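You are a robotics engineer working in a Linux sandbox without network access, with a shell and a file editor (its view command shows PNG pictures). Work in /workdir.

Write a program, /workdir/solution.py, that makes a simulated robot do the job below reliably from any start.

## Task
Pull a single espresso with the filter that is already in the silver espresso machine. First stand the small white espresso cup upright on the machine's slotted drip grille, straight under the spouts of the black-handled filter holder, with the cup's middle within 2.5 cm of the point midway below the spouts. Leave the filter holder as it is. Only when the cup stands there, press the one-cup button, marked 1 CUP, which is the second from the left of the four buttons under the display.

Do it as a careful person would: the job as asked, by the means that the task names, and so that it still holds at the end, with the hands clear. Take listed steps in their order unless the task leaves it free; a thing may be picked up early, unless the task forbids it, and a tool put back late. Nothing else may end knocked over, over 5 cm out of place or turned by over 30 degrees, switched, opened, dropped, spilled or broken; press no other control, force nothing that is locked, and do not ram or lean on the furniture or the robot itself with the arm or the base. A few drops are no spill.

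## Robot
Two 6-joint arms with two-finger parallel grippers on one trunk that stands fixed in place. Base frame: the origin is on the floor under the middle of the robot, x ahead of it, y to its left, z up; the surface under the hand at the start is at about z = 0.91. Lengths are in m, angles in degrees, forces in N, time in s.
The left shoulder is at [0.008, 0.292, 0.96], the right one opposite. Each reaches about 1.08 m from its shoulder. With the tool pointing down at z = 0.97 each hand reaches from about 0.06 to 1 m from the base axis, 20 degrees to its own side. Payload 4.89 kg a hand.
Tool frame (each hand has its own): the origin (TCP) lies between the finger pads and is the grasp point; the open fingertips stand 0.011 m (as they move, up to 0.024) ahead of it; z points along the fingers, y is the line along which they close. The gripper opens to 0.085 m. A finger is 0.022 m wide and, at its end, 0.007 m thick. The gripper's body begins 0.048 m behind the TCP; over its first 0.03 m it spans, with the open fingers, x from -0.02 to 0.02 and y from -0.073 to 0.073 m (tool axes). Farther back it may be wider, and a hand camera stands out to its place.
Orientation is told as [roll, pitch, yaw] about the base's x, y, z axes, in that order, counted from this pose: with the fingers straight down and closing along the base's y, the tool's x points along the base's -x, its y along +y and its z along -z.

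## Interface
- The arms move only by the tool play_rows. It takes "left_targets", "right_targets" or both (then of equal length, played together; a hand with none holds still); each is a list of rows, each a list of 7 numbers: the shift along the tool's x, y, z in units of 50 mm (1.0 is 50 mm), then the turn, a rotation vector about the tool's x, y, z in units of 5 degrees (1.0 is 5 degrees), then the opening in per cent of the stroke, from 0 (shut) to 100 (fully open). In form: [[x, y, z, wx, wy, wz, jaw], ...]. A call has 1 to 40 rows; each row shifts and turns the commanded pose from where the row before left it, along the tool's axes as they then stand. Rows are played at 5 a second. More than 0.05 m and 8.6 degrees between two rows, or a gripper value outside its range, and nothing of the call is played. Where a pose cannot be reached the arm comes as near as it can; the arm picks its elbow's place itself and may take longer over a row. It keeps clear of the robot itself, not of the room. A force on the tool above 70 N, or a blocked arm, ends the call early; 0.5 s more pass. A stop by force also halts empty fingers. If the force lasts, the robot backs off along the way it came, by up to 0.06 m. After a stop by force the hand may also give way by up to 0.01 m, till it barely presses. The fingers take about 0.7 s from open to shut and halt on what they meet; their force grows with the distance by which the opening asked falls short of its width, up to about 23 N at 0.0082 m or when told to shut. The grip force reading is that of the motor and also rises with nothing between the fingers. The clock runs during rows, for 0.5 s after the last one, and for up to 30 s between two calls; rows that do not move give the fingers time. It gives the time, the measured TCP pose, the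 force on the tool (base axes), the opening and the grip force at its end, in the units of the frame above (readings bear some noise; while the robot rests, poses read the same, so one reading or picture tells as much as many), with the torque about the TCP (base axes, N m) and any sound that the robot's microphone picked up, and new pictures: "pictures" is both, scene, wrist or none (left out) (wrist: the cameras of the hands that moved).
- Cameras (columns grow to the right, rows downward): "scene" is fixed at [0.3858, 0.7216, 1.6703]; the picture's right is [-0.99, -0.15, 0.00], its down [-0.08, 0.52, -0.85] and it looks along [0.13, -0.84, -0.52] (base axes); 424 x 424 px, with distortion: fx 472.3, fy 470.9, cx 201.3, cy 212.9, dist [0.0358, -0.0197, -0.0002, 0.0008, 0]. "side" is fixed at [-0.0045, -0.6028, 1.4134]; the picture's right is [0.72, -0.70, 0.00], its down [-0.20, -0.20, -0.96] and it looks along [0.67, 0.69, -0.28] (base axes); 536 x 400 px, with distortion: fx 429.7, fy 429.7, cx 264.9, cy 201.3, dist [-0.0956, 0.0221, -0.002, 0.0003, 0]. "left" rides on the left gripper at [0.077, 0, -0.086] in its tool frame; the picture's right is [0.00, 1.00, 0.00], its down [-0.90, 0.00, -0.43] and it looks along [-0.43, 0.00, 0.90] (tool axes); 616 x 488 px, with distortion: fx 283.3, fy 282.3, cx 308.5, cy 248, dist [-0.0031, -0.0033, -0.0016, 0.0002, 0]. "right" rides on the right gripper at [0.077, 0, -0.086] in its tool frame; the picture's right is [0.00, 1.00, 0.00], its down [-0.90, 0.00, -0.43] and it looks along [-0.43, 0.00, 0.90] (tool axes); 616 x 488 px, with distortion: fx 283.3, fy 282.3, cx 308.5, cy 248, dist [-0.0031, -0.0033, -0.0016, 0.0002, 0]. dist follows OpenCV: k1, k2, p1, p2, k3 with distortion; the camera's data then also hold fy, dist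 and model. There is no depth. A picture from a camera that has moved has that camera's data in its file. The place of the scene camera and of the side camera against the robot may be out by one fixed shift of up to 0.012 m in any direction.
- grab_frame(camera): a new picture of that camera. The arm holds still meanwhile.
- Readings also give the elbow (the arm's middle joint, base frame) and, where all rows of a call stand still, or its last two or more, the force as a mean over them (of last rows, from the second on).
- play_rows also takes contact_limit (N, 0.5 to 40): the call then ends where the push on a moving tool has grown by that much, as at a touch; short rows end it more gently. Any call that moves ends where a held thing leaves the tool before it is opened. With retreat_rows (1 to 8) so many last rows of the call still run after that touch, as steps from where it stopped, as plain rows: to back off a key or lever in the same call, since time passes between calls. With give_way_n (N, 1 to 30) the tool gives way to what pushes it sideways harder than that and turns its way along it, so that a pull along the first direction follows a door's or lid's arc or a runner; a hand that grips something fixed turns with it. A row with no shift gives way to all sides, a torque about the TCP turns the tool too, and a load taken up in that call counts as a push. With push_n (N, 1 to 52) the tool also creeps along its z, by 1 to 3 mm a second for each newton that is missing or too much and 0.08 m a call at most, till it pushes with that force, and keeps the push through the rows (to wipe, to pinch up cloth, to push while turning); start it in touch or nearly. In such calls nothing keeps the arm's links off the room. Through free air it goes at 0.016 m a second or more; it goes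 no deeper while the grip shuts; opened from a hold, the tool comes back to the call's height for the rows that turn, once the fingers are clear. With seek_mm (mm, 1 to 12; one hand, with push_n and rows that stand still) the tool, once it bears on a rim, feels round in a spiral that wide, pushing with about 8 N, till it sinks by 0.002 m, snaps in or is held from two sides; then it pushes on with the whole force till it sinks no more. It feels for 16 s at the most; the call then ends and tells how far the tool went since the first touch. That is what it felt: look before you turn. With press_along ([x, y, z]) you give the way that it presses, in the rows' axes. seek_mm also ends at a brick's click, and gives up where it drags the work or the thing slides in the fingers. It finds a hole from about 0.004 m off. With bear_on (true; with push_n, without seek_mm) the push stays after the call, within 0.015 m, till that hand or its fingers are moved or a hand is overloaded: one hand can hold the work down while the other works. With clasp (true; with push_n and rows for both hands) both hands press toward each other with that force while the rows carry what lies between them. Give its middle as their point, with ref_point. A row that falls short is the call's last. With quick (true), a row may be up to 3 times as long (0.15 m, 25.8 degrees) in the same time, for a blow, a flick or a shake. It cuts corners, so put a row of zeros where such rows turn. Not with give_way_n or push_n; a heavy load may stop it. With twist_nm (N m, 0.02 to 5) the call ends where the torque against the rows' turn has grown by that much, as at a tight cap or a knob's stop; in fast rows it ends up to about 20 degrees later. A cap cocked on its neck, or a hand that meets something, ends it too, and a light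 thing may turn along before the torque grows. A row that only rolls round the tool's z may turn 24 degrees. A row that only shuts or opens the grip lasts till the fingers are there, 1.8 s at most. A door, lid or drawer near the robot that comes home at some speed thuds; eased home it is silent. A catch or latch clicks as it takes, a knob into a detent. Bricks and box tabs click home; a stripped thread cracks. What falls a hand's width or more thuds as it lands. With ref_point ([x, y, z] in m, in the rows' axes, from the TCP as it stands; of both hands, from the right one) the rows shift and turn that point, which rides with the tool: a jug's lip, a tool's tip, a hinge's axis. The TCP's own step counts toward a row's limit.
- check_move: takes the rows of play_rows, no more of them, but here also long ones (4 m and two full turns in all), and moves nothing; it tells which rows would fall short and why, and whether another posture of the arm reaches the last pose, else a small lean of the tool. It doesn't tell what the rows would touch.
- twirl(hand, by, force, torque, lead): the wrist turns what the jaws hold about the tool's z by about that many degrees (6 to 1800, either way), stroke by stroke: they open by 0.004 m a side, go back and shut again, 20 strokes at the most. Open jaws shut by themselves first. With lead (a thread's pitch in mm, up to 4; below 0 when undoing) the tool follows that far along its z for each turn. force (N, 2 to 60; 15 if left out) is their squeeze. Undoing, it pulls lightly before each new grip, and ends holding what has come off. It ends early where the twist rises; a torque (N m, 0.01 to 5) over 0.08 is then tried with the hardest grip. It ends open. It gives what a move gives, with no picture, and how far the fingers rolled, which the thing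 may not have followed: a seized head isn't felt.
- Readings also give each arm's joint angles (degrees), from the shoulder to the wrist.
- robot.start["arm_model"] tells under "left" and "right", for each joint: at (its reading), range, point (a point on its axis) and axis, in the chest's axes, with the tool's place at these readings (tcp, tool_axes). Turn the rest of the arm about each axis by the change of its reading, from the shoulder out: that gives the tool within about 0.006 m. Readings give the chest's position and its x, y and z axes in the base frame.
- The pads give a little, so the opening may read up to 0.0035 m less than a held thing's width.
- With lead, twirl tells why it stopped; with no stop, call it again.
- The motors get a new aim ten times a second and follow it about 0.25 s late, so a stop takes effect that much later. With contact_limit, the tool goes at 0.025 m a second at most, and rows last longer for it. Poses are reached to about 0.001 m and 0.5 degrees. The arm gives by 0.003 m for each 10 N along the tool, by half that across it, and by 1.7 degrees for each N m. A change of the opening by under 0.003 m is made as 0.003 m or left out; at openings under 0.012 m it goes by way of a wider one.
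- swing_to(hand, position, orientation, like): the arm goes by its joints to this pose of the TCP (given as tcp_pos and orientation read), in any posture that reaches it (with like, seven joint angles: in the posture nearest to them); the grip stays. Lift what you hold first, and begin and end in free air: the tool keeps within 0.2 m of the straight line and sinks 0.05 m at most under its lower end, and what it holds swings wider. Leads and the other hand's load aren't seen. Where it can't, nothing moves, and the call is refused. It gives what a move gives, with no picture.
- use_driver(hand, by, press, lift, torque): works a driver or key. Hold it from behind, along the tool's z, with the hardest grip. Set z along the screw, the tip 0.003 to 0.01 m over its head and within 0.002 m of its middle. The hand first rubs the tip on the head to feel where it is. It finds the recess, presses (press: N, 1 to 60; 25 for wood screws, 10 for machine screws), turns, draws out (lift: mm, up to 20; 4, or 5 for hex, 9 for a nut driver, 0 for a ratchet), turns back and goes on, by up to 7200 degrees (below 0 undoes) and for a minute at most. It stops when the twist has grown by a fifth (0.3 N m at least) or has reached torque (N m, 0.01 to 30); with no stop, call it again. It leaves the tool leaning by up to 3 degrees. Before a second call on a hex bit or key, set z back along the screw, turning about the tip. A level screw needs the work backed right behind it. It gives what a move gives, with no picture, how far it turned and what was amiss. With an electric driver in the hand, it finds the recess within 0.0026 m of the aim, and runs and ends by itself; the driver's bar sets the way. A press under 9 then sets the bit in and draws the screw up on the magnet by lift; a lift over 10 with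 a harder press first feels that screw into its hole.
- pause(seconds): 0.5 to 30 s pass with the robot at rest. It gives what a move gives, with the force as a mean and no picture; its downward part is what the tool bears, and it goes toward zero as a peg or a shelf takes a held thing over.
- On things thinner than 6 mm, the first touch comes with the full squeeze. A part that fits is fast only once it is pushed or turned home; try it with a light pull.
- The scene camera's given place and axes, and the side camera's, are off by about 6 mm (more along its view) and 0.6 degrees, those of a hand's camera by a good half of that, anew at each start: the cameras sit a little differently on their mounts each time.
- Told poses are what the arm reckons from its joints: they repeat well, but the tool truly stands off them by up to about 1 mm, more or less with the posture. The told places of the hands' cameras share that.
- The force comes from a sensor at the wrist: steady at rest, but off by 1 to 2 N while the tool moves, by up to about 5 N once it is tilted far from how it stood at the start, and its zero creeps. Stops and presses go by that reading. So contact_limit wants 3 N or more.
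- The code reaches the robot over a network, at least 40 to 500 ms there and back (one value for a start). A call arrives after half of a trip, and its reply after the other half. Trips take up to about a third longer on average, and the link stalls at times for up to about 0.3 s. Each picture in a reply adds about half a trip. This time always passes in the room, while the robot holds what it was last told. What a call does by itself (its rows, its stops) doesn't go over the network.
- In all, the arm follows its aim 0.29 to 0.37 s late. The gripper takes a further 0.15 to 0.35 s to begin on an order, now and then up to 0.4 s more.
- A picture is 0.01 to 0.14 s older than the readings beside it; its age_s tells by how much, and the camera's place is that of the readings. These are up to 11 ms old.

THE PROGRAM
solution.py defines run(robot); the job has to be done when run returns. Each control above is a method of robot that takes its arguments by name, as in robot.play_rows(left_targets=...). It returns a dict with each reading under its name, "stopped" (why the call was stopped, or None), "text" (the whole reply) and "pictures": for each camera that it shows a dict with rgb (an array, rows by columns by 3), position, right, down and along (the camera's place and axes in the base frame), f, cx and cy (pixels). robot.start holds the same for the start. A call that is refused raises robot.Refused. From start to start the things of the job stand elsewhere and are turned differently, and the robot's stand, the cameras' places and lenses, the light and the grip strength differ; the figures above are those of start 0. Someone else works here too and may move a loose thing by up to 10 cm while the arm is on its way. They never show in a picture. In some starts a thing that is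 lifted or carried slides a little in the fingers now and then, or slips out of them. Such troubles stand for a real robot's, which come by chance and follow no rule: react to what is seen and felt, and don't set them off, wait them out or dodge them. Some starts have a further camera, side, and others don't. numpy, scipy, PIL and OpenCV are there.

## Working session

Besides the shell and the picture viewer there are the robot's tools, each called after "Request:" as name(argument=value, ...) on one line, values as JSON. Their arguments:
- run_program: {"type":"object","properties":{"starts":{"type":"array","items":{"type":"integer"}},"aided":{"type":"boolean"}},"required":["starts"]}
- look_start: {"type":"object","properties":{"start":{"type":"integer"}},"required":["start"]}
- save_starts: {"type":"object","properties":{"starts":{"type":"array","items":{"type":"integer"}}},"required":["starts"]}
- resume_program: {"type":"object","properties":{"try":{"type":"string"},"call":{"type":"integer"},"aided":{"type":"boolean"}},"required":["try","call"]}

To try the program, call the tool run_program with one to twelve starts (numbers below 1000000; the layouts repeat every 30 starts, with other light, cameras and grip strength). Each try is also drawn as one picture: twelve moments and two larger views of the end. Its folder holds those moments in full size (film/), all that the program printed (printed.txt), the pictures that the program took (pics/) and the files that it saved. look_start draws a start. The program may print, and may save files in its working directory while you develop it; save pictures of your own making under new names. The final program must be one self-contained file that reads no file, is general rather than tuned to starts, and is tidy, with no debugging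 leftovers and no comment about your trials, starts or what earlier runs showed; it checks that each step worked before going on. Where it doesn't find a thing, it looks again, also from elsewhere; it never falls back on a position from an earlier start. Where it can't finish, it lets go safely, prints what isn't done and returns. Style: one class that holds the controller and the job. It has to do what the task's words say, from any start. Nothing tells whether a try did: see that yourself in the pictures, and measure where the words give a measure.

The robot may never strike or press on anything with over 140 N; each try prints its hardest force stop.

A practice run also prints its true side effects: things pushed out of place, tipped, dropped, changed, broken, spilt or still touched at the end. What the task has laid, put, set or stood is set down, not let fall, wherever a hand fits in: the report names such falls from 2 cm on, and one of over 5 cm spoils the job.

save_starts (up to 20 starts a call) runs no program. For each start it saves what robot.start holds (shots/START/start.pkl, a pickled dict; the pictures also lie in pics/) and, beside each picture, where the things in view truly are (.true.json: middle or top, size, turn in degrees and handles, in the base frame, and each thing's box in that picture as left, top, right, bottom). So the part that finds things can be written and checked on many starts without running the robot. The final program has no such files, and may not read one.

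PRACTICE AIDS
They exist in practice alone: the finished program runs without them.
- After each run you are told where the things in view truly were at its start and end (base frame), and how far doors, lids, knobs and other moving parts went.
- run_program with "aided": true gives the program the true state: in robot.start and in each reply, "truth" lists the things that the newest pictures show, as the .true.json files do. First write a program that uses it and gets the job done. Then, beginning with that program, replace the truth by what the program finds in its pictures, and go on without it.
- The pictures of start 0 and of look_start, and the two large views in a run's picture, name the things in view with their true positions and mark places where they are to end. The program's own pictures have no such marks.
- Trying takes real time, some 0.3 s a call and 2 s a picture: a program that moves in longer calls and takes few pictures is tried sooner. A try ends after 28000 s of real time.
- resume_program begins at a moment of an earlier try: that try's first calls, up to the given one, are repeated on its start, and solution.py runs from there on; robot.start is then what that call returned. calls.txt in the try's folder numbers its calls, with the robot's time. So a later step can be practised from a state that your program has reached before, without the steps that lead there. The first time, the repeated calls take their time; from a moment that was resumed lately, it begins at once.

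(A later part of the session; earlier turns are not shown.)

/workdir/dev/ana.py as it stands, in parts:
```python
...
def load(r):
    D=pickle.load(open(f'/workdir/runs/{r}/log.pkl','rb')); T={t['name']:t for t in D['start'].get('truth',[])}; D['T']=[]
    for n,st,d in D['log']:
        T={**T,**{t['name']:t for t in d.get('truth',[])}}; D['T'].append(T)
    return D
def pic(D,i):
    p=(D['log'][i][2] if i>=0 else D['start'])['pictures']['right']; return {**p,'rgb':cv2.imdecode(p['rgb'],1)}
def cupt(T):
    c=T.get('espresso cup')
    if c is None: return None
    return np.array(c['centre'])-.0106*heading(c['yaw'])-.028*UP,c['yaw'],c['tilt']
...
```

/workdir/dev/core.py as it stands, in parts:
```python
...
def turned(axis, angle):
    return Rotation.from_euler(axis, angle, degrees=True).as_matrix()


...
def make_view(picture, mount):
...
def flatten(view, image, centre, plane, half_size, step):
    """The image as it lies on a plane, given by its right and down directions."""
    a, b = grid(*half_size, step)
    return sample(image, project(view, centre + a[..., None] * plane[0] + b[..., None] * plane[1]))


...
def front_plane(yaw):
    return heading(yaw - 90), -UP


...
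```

Request:
run_program(starts=[3,5,6,9,15,16,17,18], aided=true)

```text
start 3: the program ran to its end; ended at 151 s after 114 calls; force stops 0; side effects: none; picture: runs/013_start3/film.png
truly, at the start (base frame, m): espresso cup middle [0.392, -0.089, 0.938], turned 172.0 degrees; brewing spot top [0.837, 0.0, 0.961], turned -90.0 degrees; one-cup button middle [0.757, 0.017, 1.202], slid to -0.0 (shut 0.0, open 0.002); power button middle [0.757, 0.051, 1.202], slid to -0.0 (shut 0.0, open 0.002); grind size dial middle [0.785, 0.138, 1.238], turned to 60.0 degrees (shut 0.0, open 120.0); two-cup button middle [0.757, -0.017, 1.202], slid to -0.0 (shut 0.0, open 0.002); hot water button middle [0.757, -0.051, 1.202], slid to -0.0 (shut 0.0, open 0.002); steam knob middle [0.785, -0.138, 1.228], turned to 0.0 degrees (shut 0.0, open 90.0); grind button middle [0.795, 0.138, 1.185], slid to -0.0 (shut 0.0, open 0.002)
truly, at the end (base frame, m): espresso cup middle [0.846, 0.008, 0.989], turned 40.0 degrees; brewing spot top [0.837, 0.0, 0.961], turned -90.0 degrees; one-cup button middle [0.757, 0.017, 1.202], slid to -0.0 (shut 0.0, open 0.002); power button middle [0.757, 0.051, 1.202], slid to -0.0 (shut 0.0, open 0.002); two-cup button middle [0.757, -0.017, 1.202], slid to -0.0 (shut 0.0, open 0.002); hot water button middle [0.757, -0.051, 1.202], slid to -0.0 (shut 0.0, open 0.002); pressure needle middle [0.756, -0.04, 1.247], turned to 0.0 degrees (shut 0.0, open 240.0); portafilter middle [0.776, 0.018, 1.088], turned -105.0 degrees; grind size dial middle [0.785, 0.138, 1.238], turned to 60.0 degrees (shut 0.0, open 120.0); grind button middle [0.795, 0.138, 1.185], slid to -0.0 (shut 0.0, open 0.002); steam knob middle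 [0.785, -0.138, 1.228], turned to 0.0 degrees (shut 0.0, open 90.0); steam wand middle [0.803, -0.149, 1.093], turned to -0.0 degrees (shut 0.0, open 38.0); yellow microfibre cloth middle [0.623, -0.025, 0.915], its own corners [[0.532, 0.129, 0.916], [0.523, -0.163, 0.925], [0.717, -0.18, 0.914], [0.724, 0.123, 0.913]], 98% lying open; drip tray middle [0.802, 0.0, 0.939], turned -90.0 degrees; drip grille middle [0.816, 0.0, 0.957], turned -90.0 degrees; hopper lid middle [0.91, 0.105, 1.38], turned -90.0 degrees
truly, parts that move: one-cup button slides from 0 (shut) to 2 (open) mm: -0 at the start, -0 to 1.6 on the way, -0 at the end; power button slides from 0 (shut) to 2 (open) mm: -0 at the start, -0 to -0 on the way, -0 at the end; grind size dial turns from 0 (shut) to 120 (open) degrees: 60 at the start, 60 to 60 on the way, 60 at the end; two-cup button slides from 0 (shut) to 2 (open) mm: -0 at the start, -0 to -0 on the way, -0 at the end; hot water button slides from 0 (shut) to 2 (open) mm: -0 at the start, -0 to -0 on the way, -0 at the end; steam knob turns from 0 (shut) to 90 (open) degrees: 0 at the start, 0 to 0 on the way, 0 at the end; grind button slides from 0 (shut) to 2 (open) mm: -0 at the start, -0 to -0 on the way, -0 at the end; steam wand turns from 0 (shut) to 38 (open) degrees: -0 at the start, -0 to -0 on the way, -0 at the end
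Done: the cup stands under the spouts and one espresso is pulled.
poor turn place bring centre t 150.5

start 5: the program ran to its end; ended at 104 s after 87 calls; force stops 0; side effects: none; picture: runs/013_start5/film.png
truly, at the start (base frame, m): espresso cup middle [0.428, -0.094, 0.938], turned 50.0 degrees; brewing spot top [0.837, 0.1, 0.961], turned -90.0 degrees; one-cup button middle [0.757, 0.117, 1.202], slid to -0.0 (shut 0.0, open 0.002); power button middle [0.757, 0.151, 1.202], slid to -0.0 (shut 0.0, open 0.002); two-cup button middle [0.757, 0.083, 1.202], slid to -0.0 (shut 0.0, open 0.002); steam knob middle [0.785, -0.038, 1.228], turned to 0.0 degrees (shut 0.0, open 90.0); hot water button middle [0.757, 0.049, 1.202], slid to -0.0 (shut 0.0, open 0.002); grind size dial middle [0.785, 0.238, 1.238], turned to 60.0 degrees (shut 0.0, open 120.0)
truly, at the end (base frame, m): espresso cup middle [0.843, 0.111, 0.989], turned 61.0 degrees; brewing spot top [0.837, 0.1, 0.961], turned -90.0 degrees; one-cup button middle [0.757, 0.117, 1.202], slid to -0.0 (shut 0.0, open 0.002); power button middle [0.757, 0.151, 1.202], slid to -0.0 (shut 0.0, open 0.002); two-cup button middle [0.757, 0.083, 1.202], slid to -0.0 (shut 0.0, open 0.002); hot water button middle [0.757, 0.049, 1.202], slid to -0.0 (shut 0.0, open 0.002); pressure needle middle [0.756, 0.06, 1.247], turned to 0.0 degrees (shut 0.0, open 240.0); portafilter middle [0.776, 0.118, 1.088], turned -105.0 degrees; grind size dial middle [0.785, 0.238, 1.238], turned to 60.0 degrees (shut 0.0, open 120.0); grind button middle [0.795, 0.238, 1.185], slid to -0.0 (shut 0.0, open 0.002); steam knob middle [0.785, -0.038, 1.228], turned to 0.0 degrees (shut 0.0,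 open 90.0); steam wand middle [0.803, -0.049, 1.093], turned to -0.0 degrees (shut 0.0, open 38.0); yellow microfibre cloth middle [0.623, 0.075, 0.915], its own corners [[0.532, 0.229, 0.916], [0.523, -0.064, 0.925], [0.717, -0.08, 0.914], [0.724, 0.223, 0.913]], 98% lying open; drip tray middle [0.802, 0.1, 0.939], turned -90.0 degrees; drip grille middle [0.816, 0.1, 0.957], turned -90.0 degrees; hopper lid middle [0.91, 0.205, 1.38], turned -90.0 degrees
truly, parts that move: one-cup button slides from 0 (shut) to 2 (open) mm: -0 at the start, -0 to 1.4 on the way, -0 at the end; power button slides from 0 (shut) to 2 (open) mm: -0 at the start, -0 to -0 on the way, -0 at the end; two-cup button slides from 0 (shut) to 2 (open) mm: -0 at the start, -0 to -0 on the way, -0 at the end; steam knob turns from 0 (shut) to 90 (open) degrees: 0 at the start, 0 to 0 on the way, 0 at the end; hot water button slides from 0 (shut) to 2 (open) mm: -0 at the start, -0 to -0 on the way, -0 at the end; grind size dial turns from 0 (shut) to 120 (open) degrees: 60 at the start, 60 to 60 on the way, 60 at the end; steam wand turns from 0 (shut) to 38 (open) degrees: -0 at the start, -0 to -0 on the way, -0 at the end; grind button slides from 0 (shut) to 2 (open) mm: -0 at the start, -0 to -0 on the way, -0 at the end
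Done: the cup stands under the spouts and one espresso is pulled.
place bring centre t 104.3

start 6: the program ran to its end; ended at 187 s after 136 calls; force stops 0; side effects: none; picture: runs/013_start6/film.png
truly, at the start (base frame, m): espresso cup middle [0.365, -0.207, 0.938], turned -115.0 degrees; brewing spot top [0.837, 0.0, 0.961], turned -90.0 degrees; one-cup button middle [0.757, 0.017, 1.202], slid to -0.0 (shut 0.0, open 0.002); power button middle [0.757, 0.051, 1.202], slid to -0.0 (shut 0.0, open 0.002); grind size dial middle [0.785, 0.138, 1.238], turned to 60.0 degrees (shut 0.0, open 120.0); two-cup button middle [0.757, -0.017, 1.202], slid to -0.0 (shut 0.0, open 0.002); hot water button middle [0.757, -0.051, 1.202], slid to -0.0 (shut 0.0, open 0.002); steam knob middle [0.785, -0.138, 1.228], turned to 0.0 degrees (shut 0.0, open 90.0)
truly, at the end (base frame, m): espresso cup middle [0.848, 0.006, 0.989], turned 27.0 degrees; brewing spot top [0.837, 0.0, 0.961], turned -90.0 degrees; one-cup button middle [0.757, 0.017, 1.202], slid to -0.0 (shut 0.0, open 0.002); power button middle [0.757, 0.051, 1.202], slid to -0.0 (shut 0.0, open 0.002); two-cup button middle [0.757, -0.017, 1.202], slid to -0.0 (shut 0.0, open 0.002); hot water button middle [0.757, -0.051, 1.202], slid to -0.0 (shut 0.0, open 0.002); pressure needle middle [0.756, -0.04, 1.247], turned to 0.0 degrees (shut 0.0, open 240.0); portafilter middle [0.776, 0.018, 1.088], turned -105.0 degrees; grind size dial middle [0.785, 0.138, 1.238], turned to 60.0 degrees (shut 0.0, open 120.0); grind button middle [0.795, 0.138, 1.185], slid to -0.0 (shut 0.0, open 0.002); steam knob middle [0.785, -0.138, 1.228], turned to 0.0 degrees (shut 0.0, open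 90.0); steam wand middle [0.803, -0.149, 1.093], turned to -0.0 degrees (shut 0.0, open 38.0); yellow microfibre cloth middle [0.623, -0.025, 0.915], its own corners [[0.532, 0.129, 0.916], [0.523, -0.164, 0.925], [0.717, -0.18, 0.914], [0.724, 0.123, 0.913]], 98% lying open; drip tray middle [0.802, 0.0, 0.939], turned -90.0 degrees; drip grille middle [0.816, 0.0, 0.957], turned -90.0 degrees; hopper lid middle [0.91, 0.105, 1.38], turned -90.0 degrees
truly, parts that move: one-cup button slides from 0 (shut) to 2 (open) mm: -0 at the start, -0 to 1.8 on the way, -0 at the end; power button slides from 0 (shut) to 2 (open) mm: -0 at the start, -0 to -0 on the way, -0 at the end; grind size dial turns from 0 (shut) to 120 (open) degrees: 60 at the start, 60 to 60 on the way, 60 at the end; two-cup button slides from 0 (shut) to 2 (open) mm: -0 at the start, -0 to -0 on the way, -0 at the end; hot water button slides from 0 (shut) to 2 (open) mm: -0 at the start, -0 to -0 on the way, -0 at the end; steam knob turns from 0 (shut) to 90 (open) degrees: 0 at the start, 0 to 0 on the way, 0 at the end; steam wand turns from 0 (shut) to 38 (open) degrees: -0 at the start, -0 to -0 on the way, -0 at the end; grind button slides from 0 (shut) to 2 (open) mm: -0 at the start, -0 to -0 on the way, -0 at the end
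Done: the cup stands under the spouts and one espresso is pulled.
turn poor bring place bring centre t 186.7

start 9: the program ran to its end; ended at 156 s after 119 calls; force stops 0; side effects: none; picture: runs/013_start9/film.png
truly, at the start (base frame, m): espresso cup middle [0.368, -0.122, 0.938], turned 139.0 degrees; brewing spot top [0.787, 0.05, 0.961], turned -90.0 degrees; one-cup button middle [0.707, 0.067, 1.202], slid to -0.0 (shut 0.0, open 0.002); steam knob middle [0.735, -0.088, 1.228], turned to 0.0 degrees (shut 0.0, open 90.0); power button middle [0.707, 0.101, 1.202], slid to -0.0 (shut 0.0, open 0.002); hot water button middle [0.707, -0.001, 1.202], slid to -0.0 (shut 0.0, open 0.002); grind size dial middle [0.735, 0.188, 1.238], turned to 60.0 degrees (shut 0.0, open 120.0); two-cup button middle [0.707, 0.033, 1.202], slid to -0.0 (shut 0.0, open 0.002); grind button middle [0.745, 0.188, 1.185], slid to -0.0 (shut 0.0, open 0.002)
truly, at the end (base frame, m): espresso cup middle [0.798, 0.057, 0.989], turned 28.0 degrees; brewing spot top [0.787, 0.05, 0.961], turned -90.0 degrees; one-cup button middle [0.707, 0.067, 1.202], slid to -0.0 (shut 0.0, open 0.002); two-cup button middle [0.707, 0.033, 1.202], slid to -0.0 (shut 0.0, open 0.002); power button middle [0.707, 0.101, 1.202], slid to -0.0 (shut 0.0, open 0.002); hot water button middle [0.707, -0.001, 1.202], slid to -0.0 (shut 0.0, open 0.002); pressure needle middle [0.706, 0.01, 1.247], turned to 0.0 degrees (shut 0.0, open 240.0); portafilter middle [0.726, 0.068, 1.088], turned -105.0 degrees; grind size dial middle [0.735, 0.188, 1.238], turned to 60.0 degrees (shut 0.0, open 120.0); grind button middle [0.745, 0.188, 1.185], slid to -0.0 (shut 0.0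, open 0.002); steam knob middle [0.735, -0.088, 1.228], turned to 0.0 degrees (shut 0.0, open 90.0); steam wand middle [0.753, -0.099, 1.093], turned to -0.0 degrees (shut 0.0, open 38.0); yellow microfibre cloth middle [0.573, 0.025, 0.915], its own corners [[0.482, 0.179, 0.916], [0.473, -0.114, 0.925], [0.667, -0.13, 0.914], [0.674, 0.173, 0.913]], 98% lying open; drip tray middle [0.752, 0.05, 0.939], turned -90.0 degrees; drip grille middle [0.766, 0.05, 0.957], turned -90.0 degrees; hopper lid middle [0.86, 0.155, 1.38], turned -90.0 degrees
truly, parts that move: one-cup button slides from 0 (shut) to 2 (open) mm: -0 at the start, -0 to 1.7 on the way, -0 at the end; steam knob turns from 0 (shut) to 90 (open) degrees: 0 at the start, 0 to 0 on the way, 0 at the end; power button slides from 0 (shut) to 2 (open) mm: -0 at the start, -0 to -0 on the way, -0 at the end; hot water button slides from 0 (shut) to 2 (open) mm: -0 at the start, -0 to -0 on the way, -0 at the end; grind size dial turns from 0 (shut) to 120 (open) degrees: 60 at the start, 60 to 60 on the way, 60 at the end; two-cup button slides from 0 (shut) to 2 (open) mm: -0 at the start, -0 to -0 on the way, -0 at the end; grind button slides from 0 (shut) to 2 (open) mm: -0 at the start, -0 to -0 on the way, -0 at the end; steam wand turns from 0 (shut) to 38 (open) degrees: -0 at the start, -0 to -0 on the way, -0 at the end
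Done: the cup stands under the spouts and one espresso is pulled.
turn place bring centre t 155.6

start 15: the program ran to its end; ended at 163 s after 112 calls; force stops 0; side effects: none; picture: runs/013_start15/film.png
truly, at the start (base frame, m): espresso cup middle [0.507, -0.142, 0.938], turned -4.0 degrees; brewing spot top [0.887, 0.0, 0.961], turned -90.0 degrees; one-cup button middle [0.807, 0.017, 1.202], slid to -0.0 (shut 0.0, open 0.002)
truly, at the end (base frame, m): espresso cup middle [0.897, 0.008, 0.989], turned 36.0 degrees; brewing spot top [0.887, 0.0, 0.961], turned -90.0 degrees; one-cup button middle [0.807, 0.017, 1.202], slid to -0.0 (shut 0.0, open 0.002); two-cup button middle [0.807, -0.017, 1.202], slid to -0.0 (shut 0.0, open 0.002); power button middle [0.807, 0.051, 1.202], slid to -0.0 (shut 0.0, open 0.002); hot water button middle [0.807, -0.051, 1.202], slid to -0.0 (shut 0.0, open 0.002); pressure needle middle [0.806, -0.04, 1.247], turned to 0.0 degrees (shut 0.0, open 240.0); portafilter middle [0.826, 0.018, 1.088], turned -105.0 degrees; grind size dial middle [0.835, 0.138, 1.238], turned to 60.0 degrees (shut 0.0, open 120.0); grind button middle [0.845, 0.138, 1.185], slid to -0.0 (shut 0.0, open 0.002); steam knob middle [0.835, -0.138, 1.228], turned to 0.0 degrees (shut 0.0, open 90.0); steam wand middle [0.853, -0.149, 1.093], turned to -0.0 degrees (shut 0.0, open 38.0); yellow microfibre cloth middle [0.673, -0.025, 0.915], its own corners [[0.582, 0.129, 0.916], [0.573, -0.164, 0.925], [0.767, -0.18, 0.914], [0.774, 0.123, 0.913]], 98% lying open; drip tray middle [0.852, 0.0, 0.939], turned -90.0 degrees; drip grille middle [0.866, 0.0, 0.957], turned -90.0 degrees; hopper lid middle [0.96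, 0.105, 1.38], turned -90.0 degrees
truly, parts that move: one-cup button slides from 0 (shut) to 2 (open) mm: -0 at the start, -0 to 1.6 on the way, -0 at the end; hot water button slides from 0 (shut) to 2 (open) mm: -0 at the start, -0 to -0 on the way, -0 at the end; two-cup button slides from 0 (shut) to 2 (open) mm: -0 at the start, -0 to -0 on the way, -0 at the end; steam knob turns from 0 (shut) to 90 (open) degrees: 0 at the start, 0 to 0 on the way, 0 at the end; power button slides from 0 (shut) to 2 (open) mm: -0 at the start, -0 to -0 on the way, -0 at the end; steam wand turns from 0 (shut) to 38 (open) degrees: -0 at the start, -0 to -0 on the way, -0 at the end; grind size dial turns from 0 (shut) to 120 (open) degrees: 60 at the start, 60 to 60 on the way, 60 at the end; grind button slides from 0 (shut) to 2 (open) mm: -0 at the start, -0 to -0 on the way, -0 at the end
Done: the cup stands under the spouts and one espresso is pulled.
poor bring- search place bring centre t 162.4

start 16: the program ran to its end; ended at 219 s after 136 calls; force stops 0; side effects: none; picture: runs/013_start16/film.png
truly, at the start (base frame, m): espresso cup middle [0.466, -0.05, 0.938], turned 154.0 degrees; brewing spot top [0.887, 0.1, 0.961], turned -90.0 degrees; one-cup button middle [0.807, 0.117, 1.202], slid to -0.0 (shut 0.0, open 0.002)
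truly, at the end (base frame, m): espresso cup middle [0.898, 0.107, 0.989], turned 30.0 degrees; brewing spot top [0.887, 0.1, 0.961], turned -90.0 degrees; one-cup button middle [0.807, 0.117, 1.202], slid to -0.0 (shut 0.0, open 0.002); two-cup button middle [0.807, 0.083, 1.202], slid to -0.0 (shut 0.0, open 0.002); power button middle [0.807, 0.151, 1.202], slid to -0.0 (shut 0.0, open 0.002); hot water button middle [0.807, 0.049, 1.202], slid to -0.0 (shut 0.0, open 0.002); pressure needle middle [0.806, 0.06, 1.247], turned to 0.0 degrees (shut 0.0, open 240.0); portafilter middle [0.826, 0.118, 1.088], turned -105.0 degrees; grind size dial middle [0.835, 0.238, 1.238], turned to 60.0 degrees (shut 0.0, open 120.0); grind button middle [0.845, 0.238, 1.185], slid to -0.0 (shut 0.0, open 0.002); steam knob middle [0.835, -0.038, 1.228], turned to 0.0 degrees (shut 0.0, open 90.0); steam wand middle [0.853, -0.049, 1.093], turned to -0.0 degrees (shut 0.0, open 38.0); yellow microfibre cloth middle [0.673, 0.075, 0.915], its own corners [[0.582, 0.229, 0.916], [0.573, -0.064, 0.925], [0.767, -0.08, 0.914], [0.774, 0.223, 0.913]], 98% lying open; drip tray middle [0.852, 0.1, 0.939], turned -90.0 degrees; drip grille middle [0.866, 0.1, 0.957], turned -90.0 degrees; hopper lid middle [0.96, 0.205, 1.38], turned -90.0 degrees
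truly, parts that move: one-cup button slides from 0 (shut) to 2 (open) mm: -0 at the start, -0 to 1.9 on the way, -0 at the end; hot water button slides from 0 (shut) to 2 (open) mm: -0 at the start, -0 to -0 on the way, -0 at the end; steam knob turns from 0 (shut) to 90 (open) degrees: 0 at the start, 0 to 0 on the way, 0 at the end; two-cup button slides from 0 (shut) to 2 (open) mm: -0 at the start, -0 to -0 on the way, -0 at the end; steam wand turns from 0 (shut) to 38 (open) degrees: -0 at the start, -0 to -0 on the way, -0 at the end; power button slides from 0 (shut) to 2 (open) mm: -0 at the start, -0 to -0 on the way, -0 at the end; grind size dial turns from 0 (shut) to 120 (open) degrees: 60 at the start, 60 to 60 on the way, 60 at the end; grind button slides from 0 (shut) to 2 (open) mm: -0 at the start, -0 to -0 on the way, -0 at the end
Done: the cup stands under the spouts and one espresso is pulled.
turn poor bring place bring centre t 218.4

start 17: the program ran to its end; ended at 141 s after 87 calls; force stops 0; side effects: none; picture: runs/013_start17/film.png
truly, at the start (base frame, m): espresso cup middle [0.509, -0.073, 0.938], turned -166.0 degrees; brewing spot top [0.887, 0.05, 0.961], turned -90.0 degrees; one-cup button middle [0.807, 0.067, 1.202], slid to -0.0 (shut 0.0, open 0.002)
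truly, at the end (base frame, m): espresso cup middle [0.877, 0.047, 0.989], turned -154.0 degrees; brewing spot top [0.887, 0.05, 0.961], turned -90.0 degrees; one-cup button middle [0.807, 0.067, 1.202], slid to -0.0 (shut 0.0, open 0.002); two-cup button middle [0.807, 0.033, 1.202], slid to -0.0 (shut 0.0, open 0.002); power button middle [0.807, 0.101, 1.202], slid to -0.0 (shut 0.0, open 0.002); hot water button middle [0.807, -0.001, 1.202], slid to -0.0 (shut 0.0, open 0.002); pressure needle middle [0.806, 0.01, 1.247], turned to 0.0 degrees (shut 0.0, open 240.0); portafilter middle [0.826, 0.068, 1.088], turned -105.0 degrees; grind size dial middle [0.835, 0.188, 1.238], turned to 60.0 degrees (shut 0.0, open 120.0); grind button middle [0.845, 0.188, 1.185], slid to -0.0 (shut 0.0, open 0.002); steam knob middle [0.835, -0.088, 1.228], turned to 0.0 degrees (shut 0.0, open 90.0); steam wand middle [0.853, -0.099, 1.093], turned to -0.0 degrees (shut 0.0, open 38.0); yellow microfibre cloth middle [0.673, 0.025, 0.915], its own corners [[0.582, 0.179, 0.916], [0.573, -0.114, 0.925], [0.767, -0.13, 0.914], [0.774, 0.173, 0.913]], 98% lying open; drip tray middle [0.852, 0.05, 0.939], turned -90.0 degrees; drip grille middle [0.866, 0.05, 0.957], turned -90.0 degrees; hopper lid middle [0.96, 0.155, 1.38], turned -90.0 degrees
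truly, parts that move: one-cup button slides from 0 (shut) to 2 (open) mm: -0 at the start, -0 to 1.8 on the way, -0 at the end; hot water button slides from 0 (shut) to 2 (open) mm: -0 at the start, -0 to -0 on the way, -0 at the end; two-cup button slides from 0 (shut) to 2 (open) mm: -0 at the start, -0 to -0 on the way, -0 at the end; steam knob turns from 0 (shut) to 90 (open) degrees: 0 at the start, 0 to 0 on the way, 0 at the end; power button slides from 0 (shut) to 2 (open) mm: -0 at the start, -0 to -0 on the way, -0 at the end; steam wand turns from 0 (shut) to 38 (open) degrees: -0 at the start, -0 to -0 on the way, -0 at the end; grind size dial turns from 0 (shut) to 120 (open) degrees: 60 at the start, 60 to 60 on the way, 60 at the end; grind button slides from 0 (shut) to 2 (open) mm: -0 at the start, -0 to -0 on the way, -0 at the end
Done: the cup stands under the spouts and one espresso is pulled.
place bring centre t 140.6

start 18: the program ran to its end; ended at 191 s after 128 calls; force stops 0; side effects: none; picture: runs/013_start18/film.png
truly, at the start (base frame, m): espresso cup middle [0.441, -0.092, 0.938], turned -172.0 degrees; brewing spot top [0.887, 0.05, 0.961], turned -90.0 degrees; one-cup button middle [0.807, 0.067, 1.202], slid to -0.0 (shut 0.0, open 0.002)
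truly, at the end (base frame, m): espresso cup middle [0.878, 0.045, 0.989], turned -152.0 degrees; brewing spot top [0.887, 0.05, 0.961], turned -90.0 degrees; one-cup button middle [0.807, 0.067, 1.202], slid to -0.0 (shut 0.0, open 0.002); two-cup button middle [0.807, 0.033, 1.202], slid to -0.0 (shut 0.0, open 0.002); power button middle [0.807, 0.101, 1.202], slid to -0.0 (shut 0.0, open 0.002); hot water button middle [0.807, -0.001, 1.202], slid to -0.0 (shut 0.0, open 0.002); pressure needle middle [0.806, 0.01, 1.247], turned to 0.0 degrees (shut 0.0, open 240.0); portafilter middle [0.826, 0.068, 1.088], turned -105.0 degrees; grind size dial middle [0.835, 0.188, 1.238], turned to 60.0 degrees (shut 0.0, open 120.0); grind button middle [0.845, 0.188, 1.185], slid to -0.0 (shut 0.0, open 0.002); steam knob middle [0.835, -0.088, 1.228], turned to 0.0 degrees (shut 0.0, open 90.0); steam wand middle [0.853, -0.099, 1.093], turned to -0.0 degrees (shut 0.0, open 38.0); yellow microfibre cloth middle [0.673, 0.025, 0.915], its own corners [[0.582, 0.179, 0.916], [0.573, -0.114, 0.925], [0.767, -0.13, 0.914], [0.774, 0.173, 0.913]], 98% lying open; drip tray middle [0.852, 0.05, 0.939], turned -90.0 degrees; drip grille middle [0.866, 0.05, 0.957], turned -90.0 degrees; hopper lid middle [0.96, 0.155, 1.38], turned -90.0 degrees
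truly, parts that move: one-cup button slides from 0 (shut) to 2 (open) mm: -0 at the start, -0 to 1.4 on the way, -0 at the end; hot water button slides from 0 (shut) to 2 (open) mm: -0 at the start, -0 to -0 on the way, -0 at the end; two-cup button slides from 0 (shut) to 2 (open) mm: -0 at the start, -0 to -0 on the way, -0 at the end; steam knob turns from 0 (shut) to 90 (open) degrees: 0 at the start, 0 to 0 on the way, 0 at the end; power button slides from 0 (shut) to 2 (open) mm: -0 at the start, -0 to -0 on the way, -0 at the end; steam wand turns from 0 (shut) to 38 (open) degrees: -0 at the start, -0 to -0 on the way, -0 at the end; grind size dial turns from 0 (shut) to 120 (open) degrees: 60 at the start, 60 to 60 on the way, 60 at the end; grind button slides from 0 (shut) to 2 (open) mm: -0 at the start, -0 to -0 on the way, -0 at the end
Done: the cup stands under the spouts and one espresso is pulled.
poor bring place bring place centre t 190.3
```

```bash
cd /workdir/dev && cat > ana2.py <<'E'
from ana import *
import os
U=core.turned('z',75)
A=[]
for pre in sys.argv[1:]:
  for r in sorted(glob.glob(f'/workdir/runs/{pre}_start*'),key=lambda s:int(s.split('start')[1])):
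    r=os.path.basename(r); D=load(r); J=D['job']; L=D['log']
    ch=[x for i,n,x in D['notes'] if n=='cup_near' and 'look_from' in L[i-1][1] and 'centre_cup' in L[i-1][1]]
    rel=[x for i,n,x in D['notes'] if n=='cup_near' and 'place' in L[i-1][1] and 'see_again' in L[i-1][1]]
    hov=[x for i,n,x in D['notes'] if n=='cup_near' and 'place' in L[i-1][1] and 'check_hold' in L[i-1][1]]
    if len(ch)<2: print(r,'no check'); continue
    m=[(c.foot-s)@U*1000 for c,s in zip(ch[-2:],J['spot_in_views'][::1])]
    m0=np.mean([(c.foot-s)@U*1000 for c,s in zip(ch[:2],J['spot_in_views'])],0)
    T=D['T'][-1]; ct=cupt(T)
    tr=(ct[0]-T['brewing spot']['top'])@U*1000 if ct else np.zeros(3)
    rd=[core.flatten(v:=core.make_view(pic(D,i),J['mount']),v.grey,J['spot']+core.DISPLAY,core.front_plane(J['yaw']),(.03,.012),.001).ravel() for i,(n,st,d) in enumerate(L) if n=='grab_frame' and 'read_display' in st]
    hs=[x.score for i,n,x in D['notes'] if n=='cup_near' and x is not None]
    print(r[4:],'first',m0[:2],'G1',m[0][:2],'G2',m[1][:2],'true',tr[:2],'G1-rel',((ch[-2].foot-rel[-1].foot)@U*1000)[:2] if rel[-1] else None,'sc %.2f %.2f'%(hov[-1].score if hov[-1] else 0,rel[-1].score if rel[-1] else 0),'disp',' '.join('%.3f'%np.corrcoef(a,b)[0,1] for a,b in zip(rd,rd[1:])))
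    A.append(np.r_[m0[:2],(m[0]-tr)[:2],(m[1]-tr)[:2],tr[:2]])
A=np.array(A); np.set_printoptions(precision=2); print('first, G1-true, G2-true, true',A.mean(0),A.std(0))
E
python ana2.py 013; python ana.py 013_start3 36 60; python ana.py 013_start15 28 64; python ana.py 013_start18 36 120
```

```text
start3 first [0.2 0.1] G1 [0.4 0.2] G2 [ 0.1 -0.1] true [ 1.4 -0.5] G1-rel [ 0.4 -0.4] sc 0.65 0.71 disp 0.536 0.624 0.998
start5 first [ 0.8 -0.2] G1 [ 0.5 -0.2] G2 [ 1.  -0.1] true [ 1.9 -0.4] G1-rel [ 0.1 -0.8] sc 0.66 0.69 disp 0.463 0.587 0.996
start6 first [ 1.  -0.5] G1 [ 0.7 -0.8] G2 [ 1.2 -0.2] true [ 1.5 -1.2] G1-rel [ 0.7 -0.8] sc 0.70 0.72 disp 0.481 0.577 0.993
start9 first [ 1.2 -0.4] G1 [ 1.1 -0.3] G2 [ 1.2 -0.6] true [ 2.4 -1.1] G1-rel [0.5 0.5] sc 0.66 0.68 disp 0.521 0.619 1.000
start15 first [ 0.7 -0.7] G1 [ 0.6 -0.6] G2 [ 0.9 -0.8] true [ 2.1 -0.9] G1-rel [ 1.2 -0.5] sc 0.67 0.70 disp 0.530 0.652 0.997
start16 first [ 0.9 -0.9] G1 [ 1.  -0.8] G2 [ 0.9 -1.1] true [ 2.1 -1.3] G1-rel [ 0.9 -0.5] sc 0.72 0.72 disp 0.553 0.645 1.000
start17 first [0.7 0.9] G1 [0.9 0.3] G2 [0.5 1.5] true [1.5 0.9] G1-rel [ 0.6 -0.6] sc 0.70 0.75 disp 0.434 0.556 0.999
start18 first [ 1.4 -0.4] G1 [-0.9 -0.4] G2 [-0.5 -0.8] true [ 0.1 -0.4] G1-rel [0.2 0.2] sc 0.71 0.71 disp 0.508 0.626 1.000
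first, G1-true, G2-true, true [ 0.86 -0.27 -1.08  0.29 -0.96  0.35  1.62 -0.61] [0.33 0.54 0.28 0.41 0.33 0.4  0.67 0.66]
37 turn_cup/see_again w85.1 cup_n 0.93 foot [403.9 -90.7 909.6] gh 99.4 tilt 0.8 err [ 1.1  0.1 -0.4] t0
41 turn_cup/grasp/check_hol w60.0 cup_n 0.76 foot [403.4 -89.5 909.6] gh 39.6 tilt 0.2 err [ 0.9  1.  -0.4] t0
44 turn_cup/lift/carry/check_hol w60.0 cup_n 0.75 foot [403.4 -89.5 936. ] gh 39.5 tilt 0.3 err [ 0.7  1.1 -0. ] t0
47 turn_cup/carry/check_hol w60.0 cup_n 0.67 foot [447.4 -28.  908.5] gh 67.0 tilt 5.0 err [-1.9 -0.8 -2.6] t2
50 turn_cup/set_down/see_again w85.1 cup_n 0.84 foot [450.2 -27.1 909.9] gh 65.6 tilt 0.6 err [-0.3  0.3 -0.1] t0
54 turn_cup w85.1 find_ 0.95 foot [450.1 -25.6 910.2] gh 189.3 tilt 0.9 err [-0.3  1.2  0.2] t0
59 bring_cup/see_again w85.1 cup_n 0.90 foot [451.8 -25.4 909.4] gh 100.8 tilt 0.4 err [ 0.9  1.7 -0.6] t0
29 measure_s/withdraw/move w85.2 find_ 0.88 foot [ 495.9 -141.2  911.2] gh 169.2 tilt 0.4 err [-0.5  0.3  1.2] t0
32 bring_cup/see_again w85.2 cup_n 0.86 foot [ 495.8 -141.7  910.2] gh 101.2 tilt 0.4 err [-0.7 -0.3  0.2] t0
35 bring_cup/see_again w85.2 cup_n 0.90 foot [ 495.6 -141.7  910.6] gh 42.3 tilt 0.4 err [-1.  -0.3  0.6] t0
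39 bring_cup/grasp_fro/grasp/check_hol w60.4 cup_n 0.86 foot [ 495.7 -143.1  910.6] gh 42.4 tilt 0.3 err [-0.6 -0.8  0.6] t1
40 bring_cup/lift/carry w6.5 STOP  the held thing left the too[-0.9, 0.5, -1.8]
43 bring_cup/set_down/see_again w85.2 cup_near None | cup_near None
47 search_cu/look_from w85.2 cup_near None | cup_near None | cup_near None | cup_near None
52 search_cu w85.2 find_ 0.89 foot [ 511. -167.  910.] gh 369.7 tilt 0.5 err [-0.  0.  0.] t0
57 bring_cup/see_again w85.2 cup_n 0.88 foot [ 510.1 -167.5  910.5] gh 100.0 tilt 0.5 err [-1.  -0.3  0.5] t0
60 bring_cup/see_again w85.2 cup_n 0.86 foot [ 510.  -167.5  910.5] gh 42.4 tilt 0.5 err [-1.1 -0.3  0.5] t0
64 bring_cup/grasp_fro/grasp/check_hol w61.2 cup_n 0.86 foot [ 509.9 -168.2  910.6] gh 42.8 tilt 0.4 err [-1.2 -0.9  0.6] t0
39 bring_cup/grasp_fro/grasp/check_hol w59.7 cup_n 0.89 foot [454.4 -90.  909.9] gh 42.2 tilt 0.3 err [ 1.8  0.6 -0.1] t0
42 bring_cup/lift/carry/check_hol w60.5 cup_n 0.63 foot [458.3 -89.6 910.7] gh 67.2 tilt 2.5 err [1.6 0.1 0.7] t2
45 bring_cup/set_down/see_again w85.3 cup_n 0.83 foot [458.5 -89.6 909.8] gh 68.1 tilt 0.7 err [ 1.7  0.2 -0.2] t0
49 bring_cup/see_again w85.3 cup_n 0.89 foot [459.5 -89.1 909.3] gh 100.7 tilt 0.7 err [ 2.7  0.7 -0.7] t0
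52 bring_cup/see_again w85.3 cup_n 0.96 foot [459.2 -89.3 909.6] gh 42.6 tilt 0.6 err [ 2.4  0.4 -0.4] t0
56 bring_cup/grasp_fro/grasp/check_hol w59.9 cup_n 0.88 foot [458.6 -89.5 910.2] gh 42.6 tilt 0.3 err [2.  0.3 0.2] t0
59 bring_cup/lift/carry/check_hol w59.9 cup_n 0.90 foot [458.5 -88.8 935.9] gh 42.8 tilt 0.5 err [ 1.8 -0.  -0.1] t0
62 bring_cup/carry/check_hol w59.9 cup_n 0.91 foot [563.1 -78.6 936.4] gh 42.9 tilt 0.5 err [1.7 0.4 0.4] t0
65 bring_cup/carry/check_hol w59.9 cup_n 0.92 foot [668.  -67.4 935.8] gh 42.5 tilt 0.4 err [ 1.4  0.9 -0.2] t0
68 bring_cup/carry/check_hol w59.7 cup_n 0.91 foot [731.  -33.8 976.7] gh 39.1 tilt 2.2 err [ 1.5 -0.   0.7] t2
71 bring_cup/carry/check_hol w59.7 cup_n 0.91 foot [817.8  12.7 972.9] gh 39.2 tilt 2.2 err [1.4 0.5 0.9] t2
74 bring_cup/place/carry/check_hol w59.7 cup_n 0.76 foot [888.2  50.8 968.1] gh 39.3 tilt 1.9 err [ 0.8 -0.3  0.1] t2
76 bring_cup/place/set_down w59.7 STOP  the force on the tool chang[1.4, 0.3, -2.1]
79 bring_cup/place/set_down/see_again w85.3 cup_n 0.74 foot [889.2  51.7 961.1] gh 39.6 tilt 0.5 err [1.6 0.1 0.1] t0
82 centre_cu/look_from w85.3 cup_n 0.94 foot [889.3  52.4 961.1] gh 47.6 tilt 0.0 err [1.9 0.6 0.1] t0
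85 centre_cu/look_from w85.3 cup_n 0.91 foot [889.6  52.6 961.1] gh 55.2 tilt 0.0 err [2.2 0.8 0.1] t0
92 centre_cu/grasp_fro/grasp/check_hol w59.9 cup_n 0.74 foot [889.5  51.9 961.2] gh 43.1 tilt 0.3 err [1.9 0.1 0.2] t0
95 centre_cu/lift/carry/check_hol w59.9 cup_n 0.75 foot [889.4  51.9 966.4] gh 43.2 tilt 0.3 err [1.8 0.1 0.4] t0
98 centre_cu/place/carry/check_hol w59.9 cup_n 0.71 foot [888.6  51.  968.3] gh 43.3 tilt 0.3 err [1.  0.2 0.3] t0
100 centre_cu/place/set_down w59.9 STOP  the force on the tool chang[1.9, 1.1, -1.5]
103 centre_cu/place/set_down/see_again w84.8 cup_n 0.71 foot [888.8  49.9 961.1] gh 43.2 tilt 0.5 err [1.4 0.2 0.1] t0
106 centre_cu/look_from w84.8 cup_n 0.92 foot [888.7  50.2 961.1] gh 48.5 tilt 0.0 err [1.4 0.2 0.1] t0
109 centre_cu/look_from w84.8 cup_n 0.92 foot [889.4  50.7 961.1] gh 54.8 tilt 0.0 err [2.1 0.7 0.1] t0
118  w0.0 STOP  the force on the tool chang[-1.5, 0.9, -2.5] | click
```

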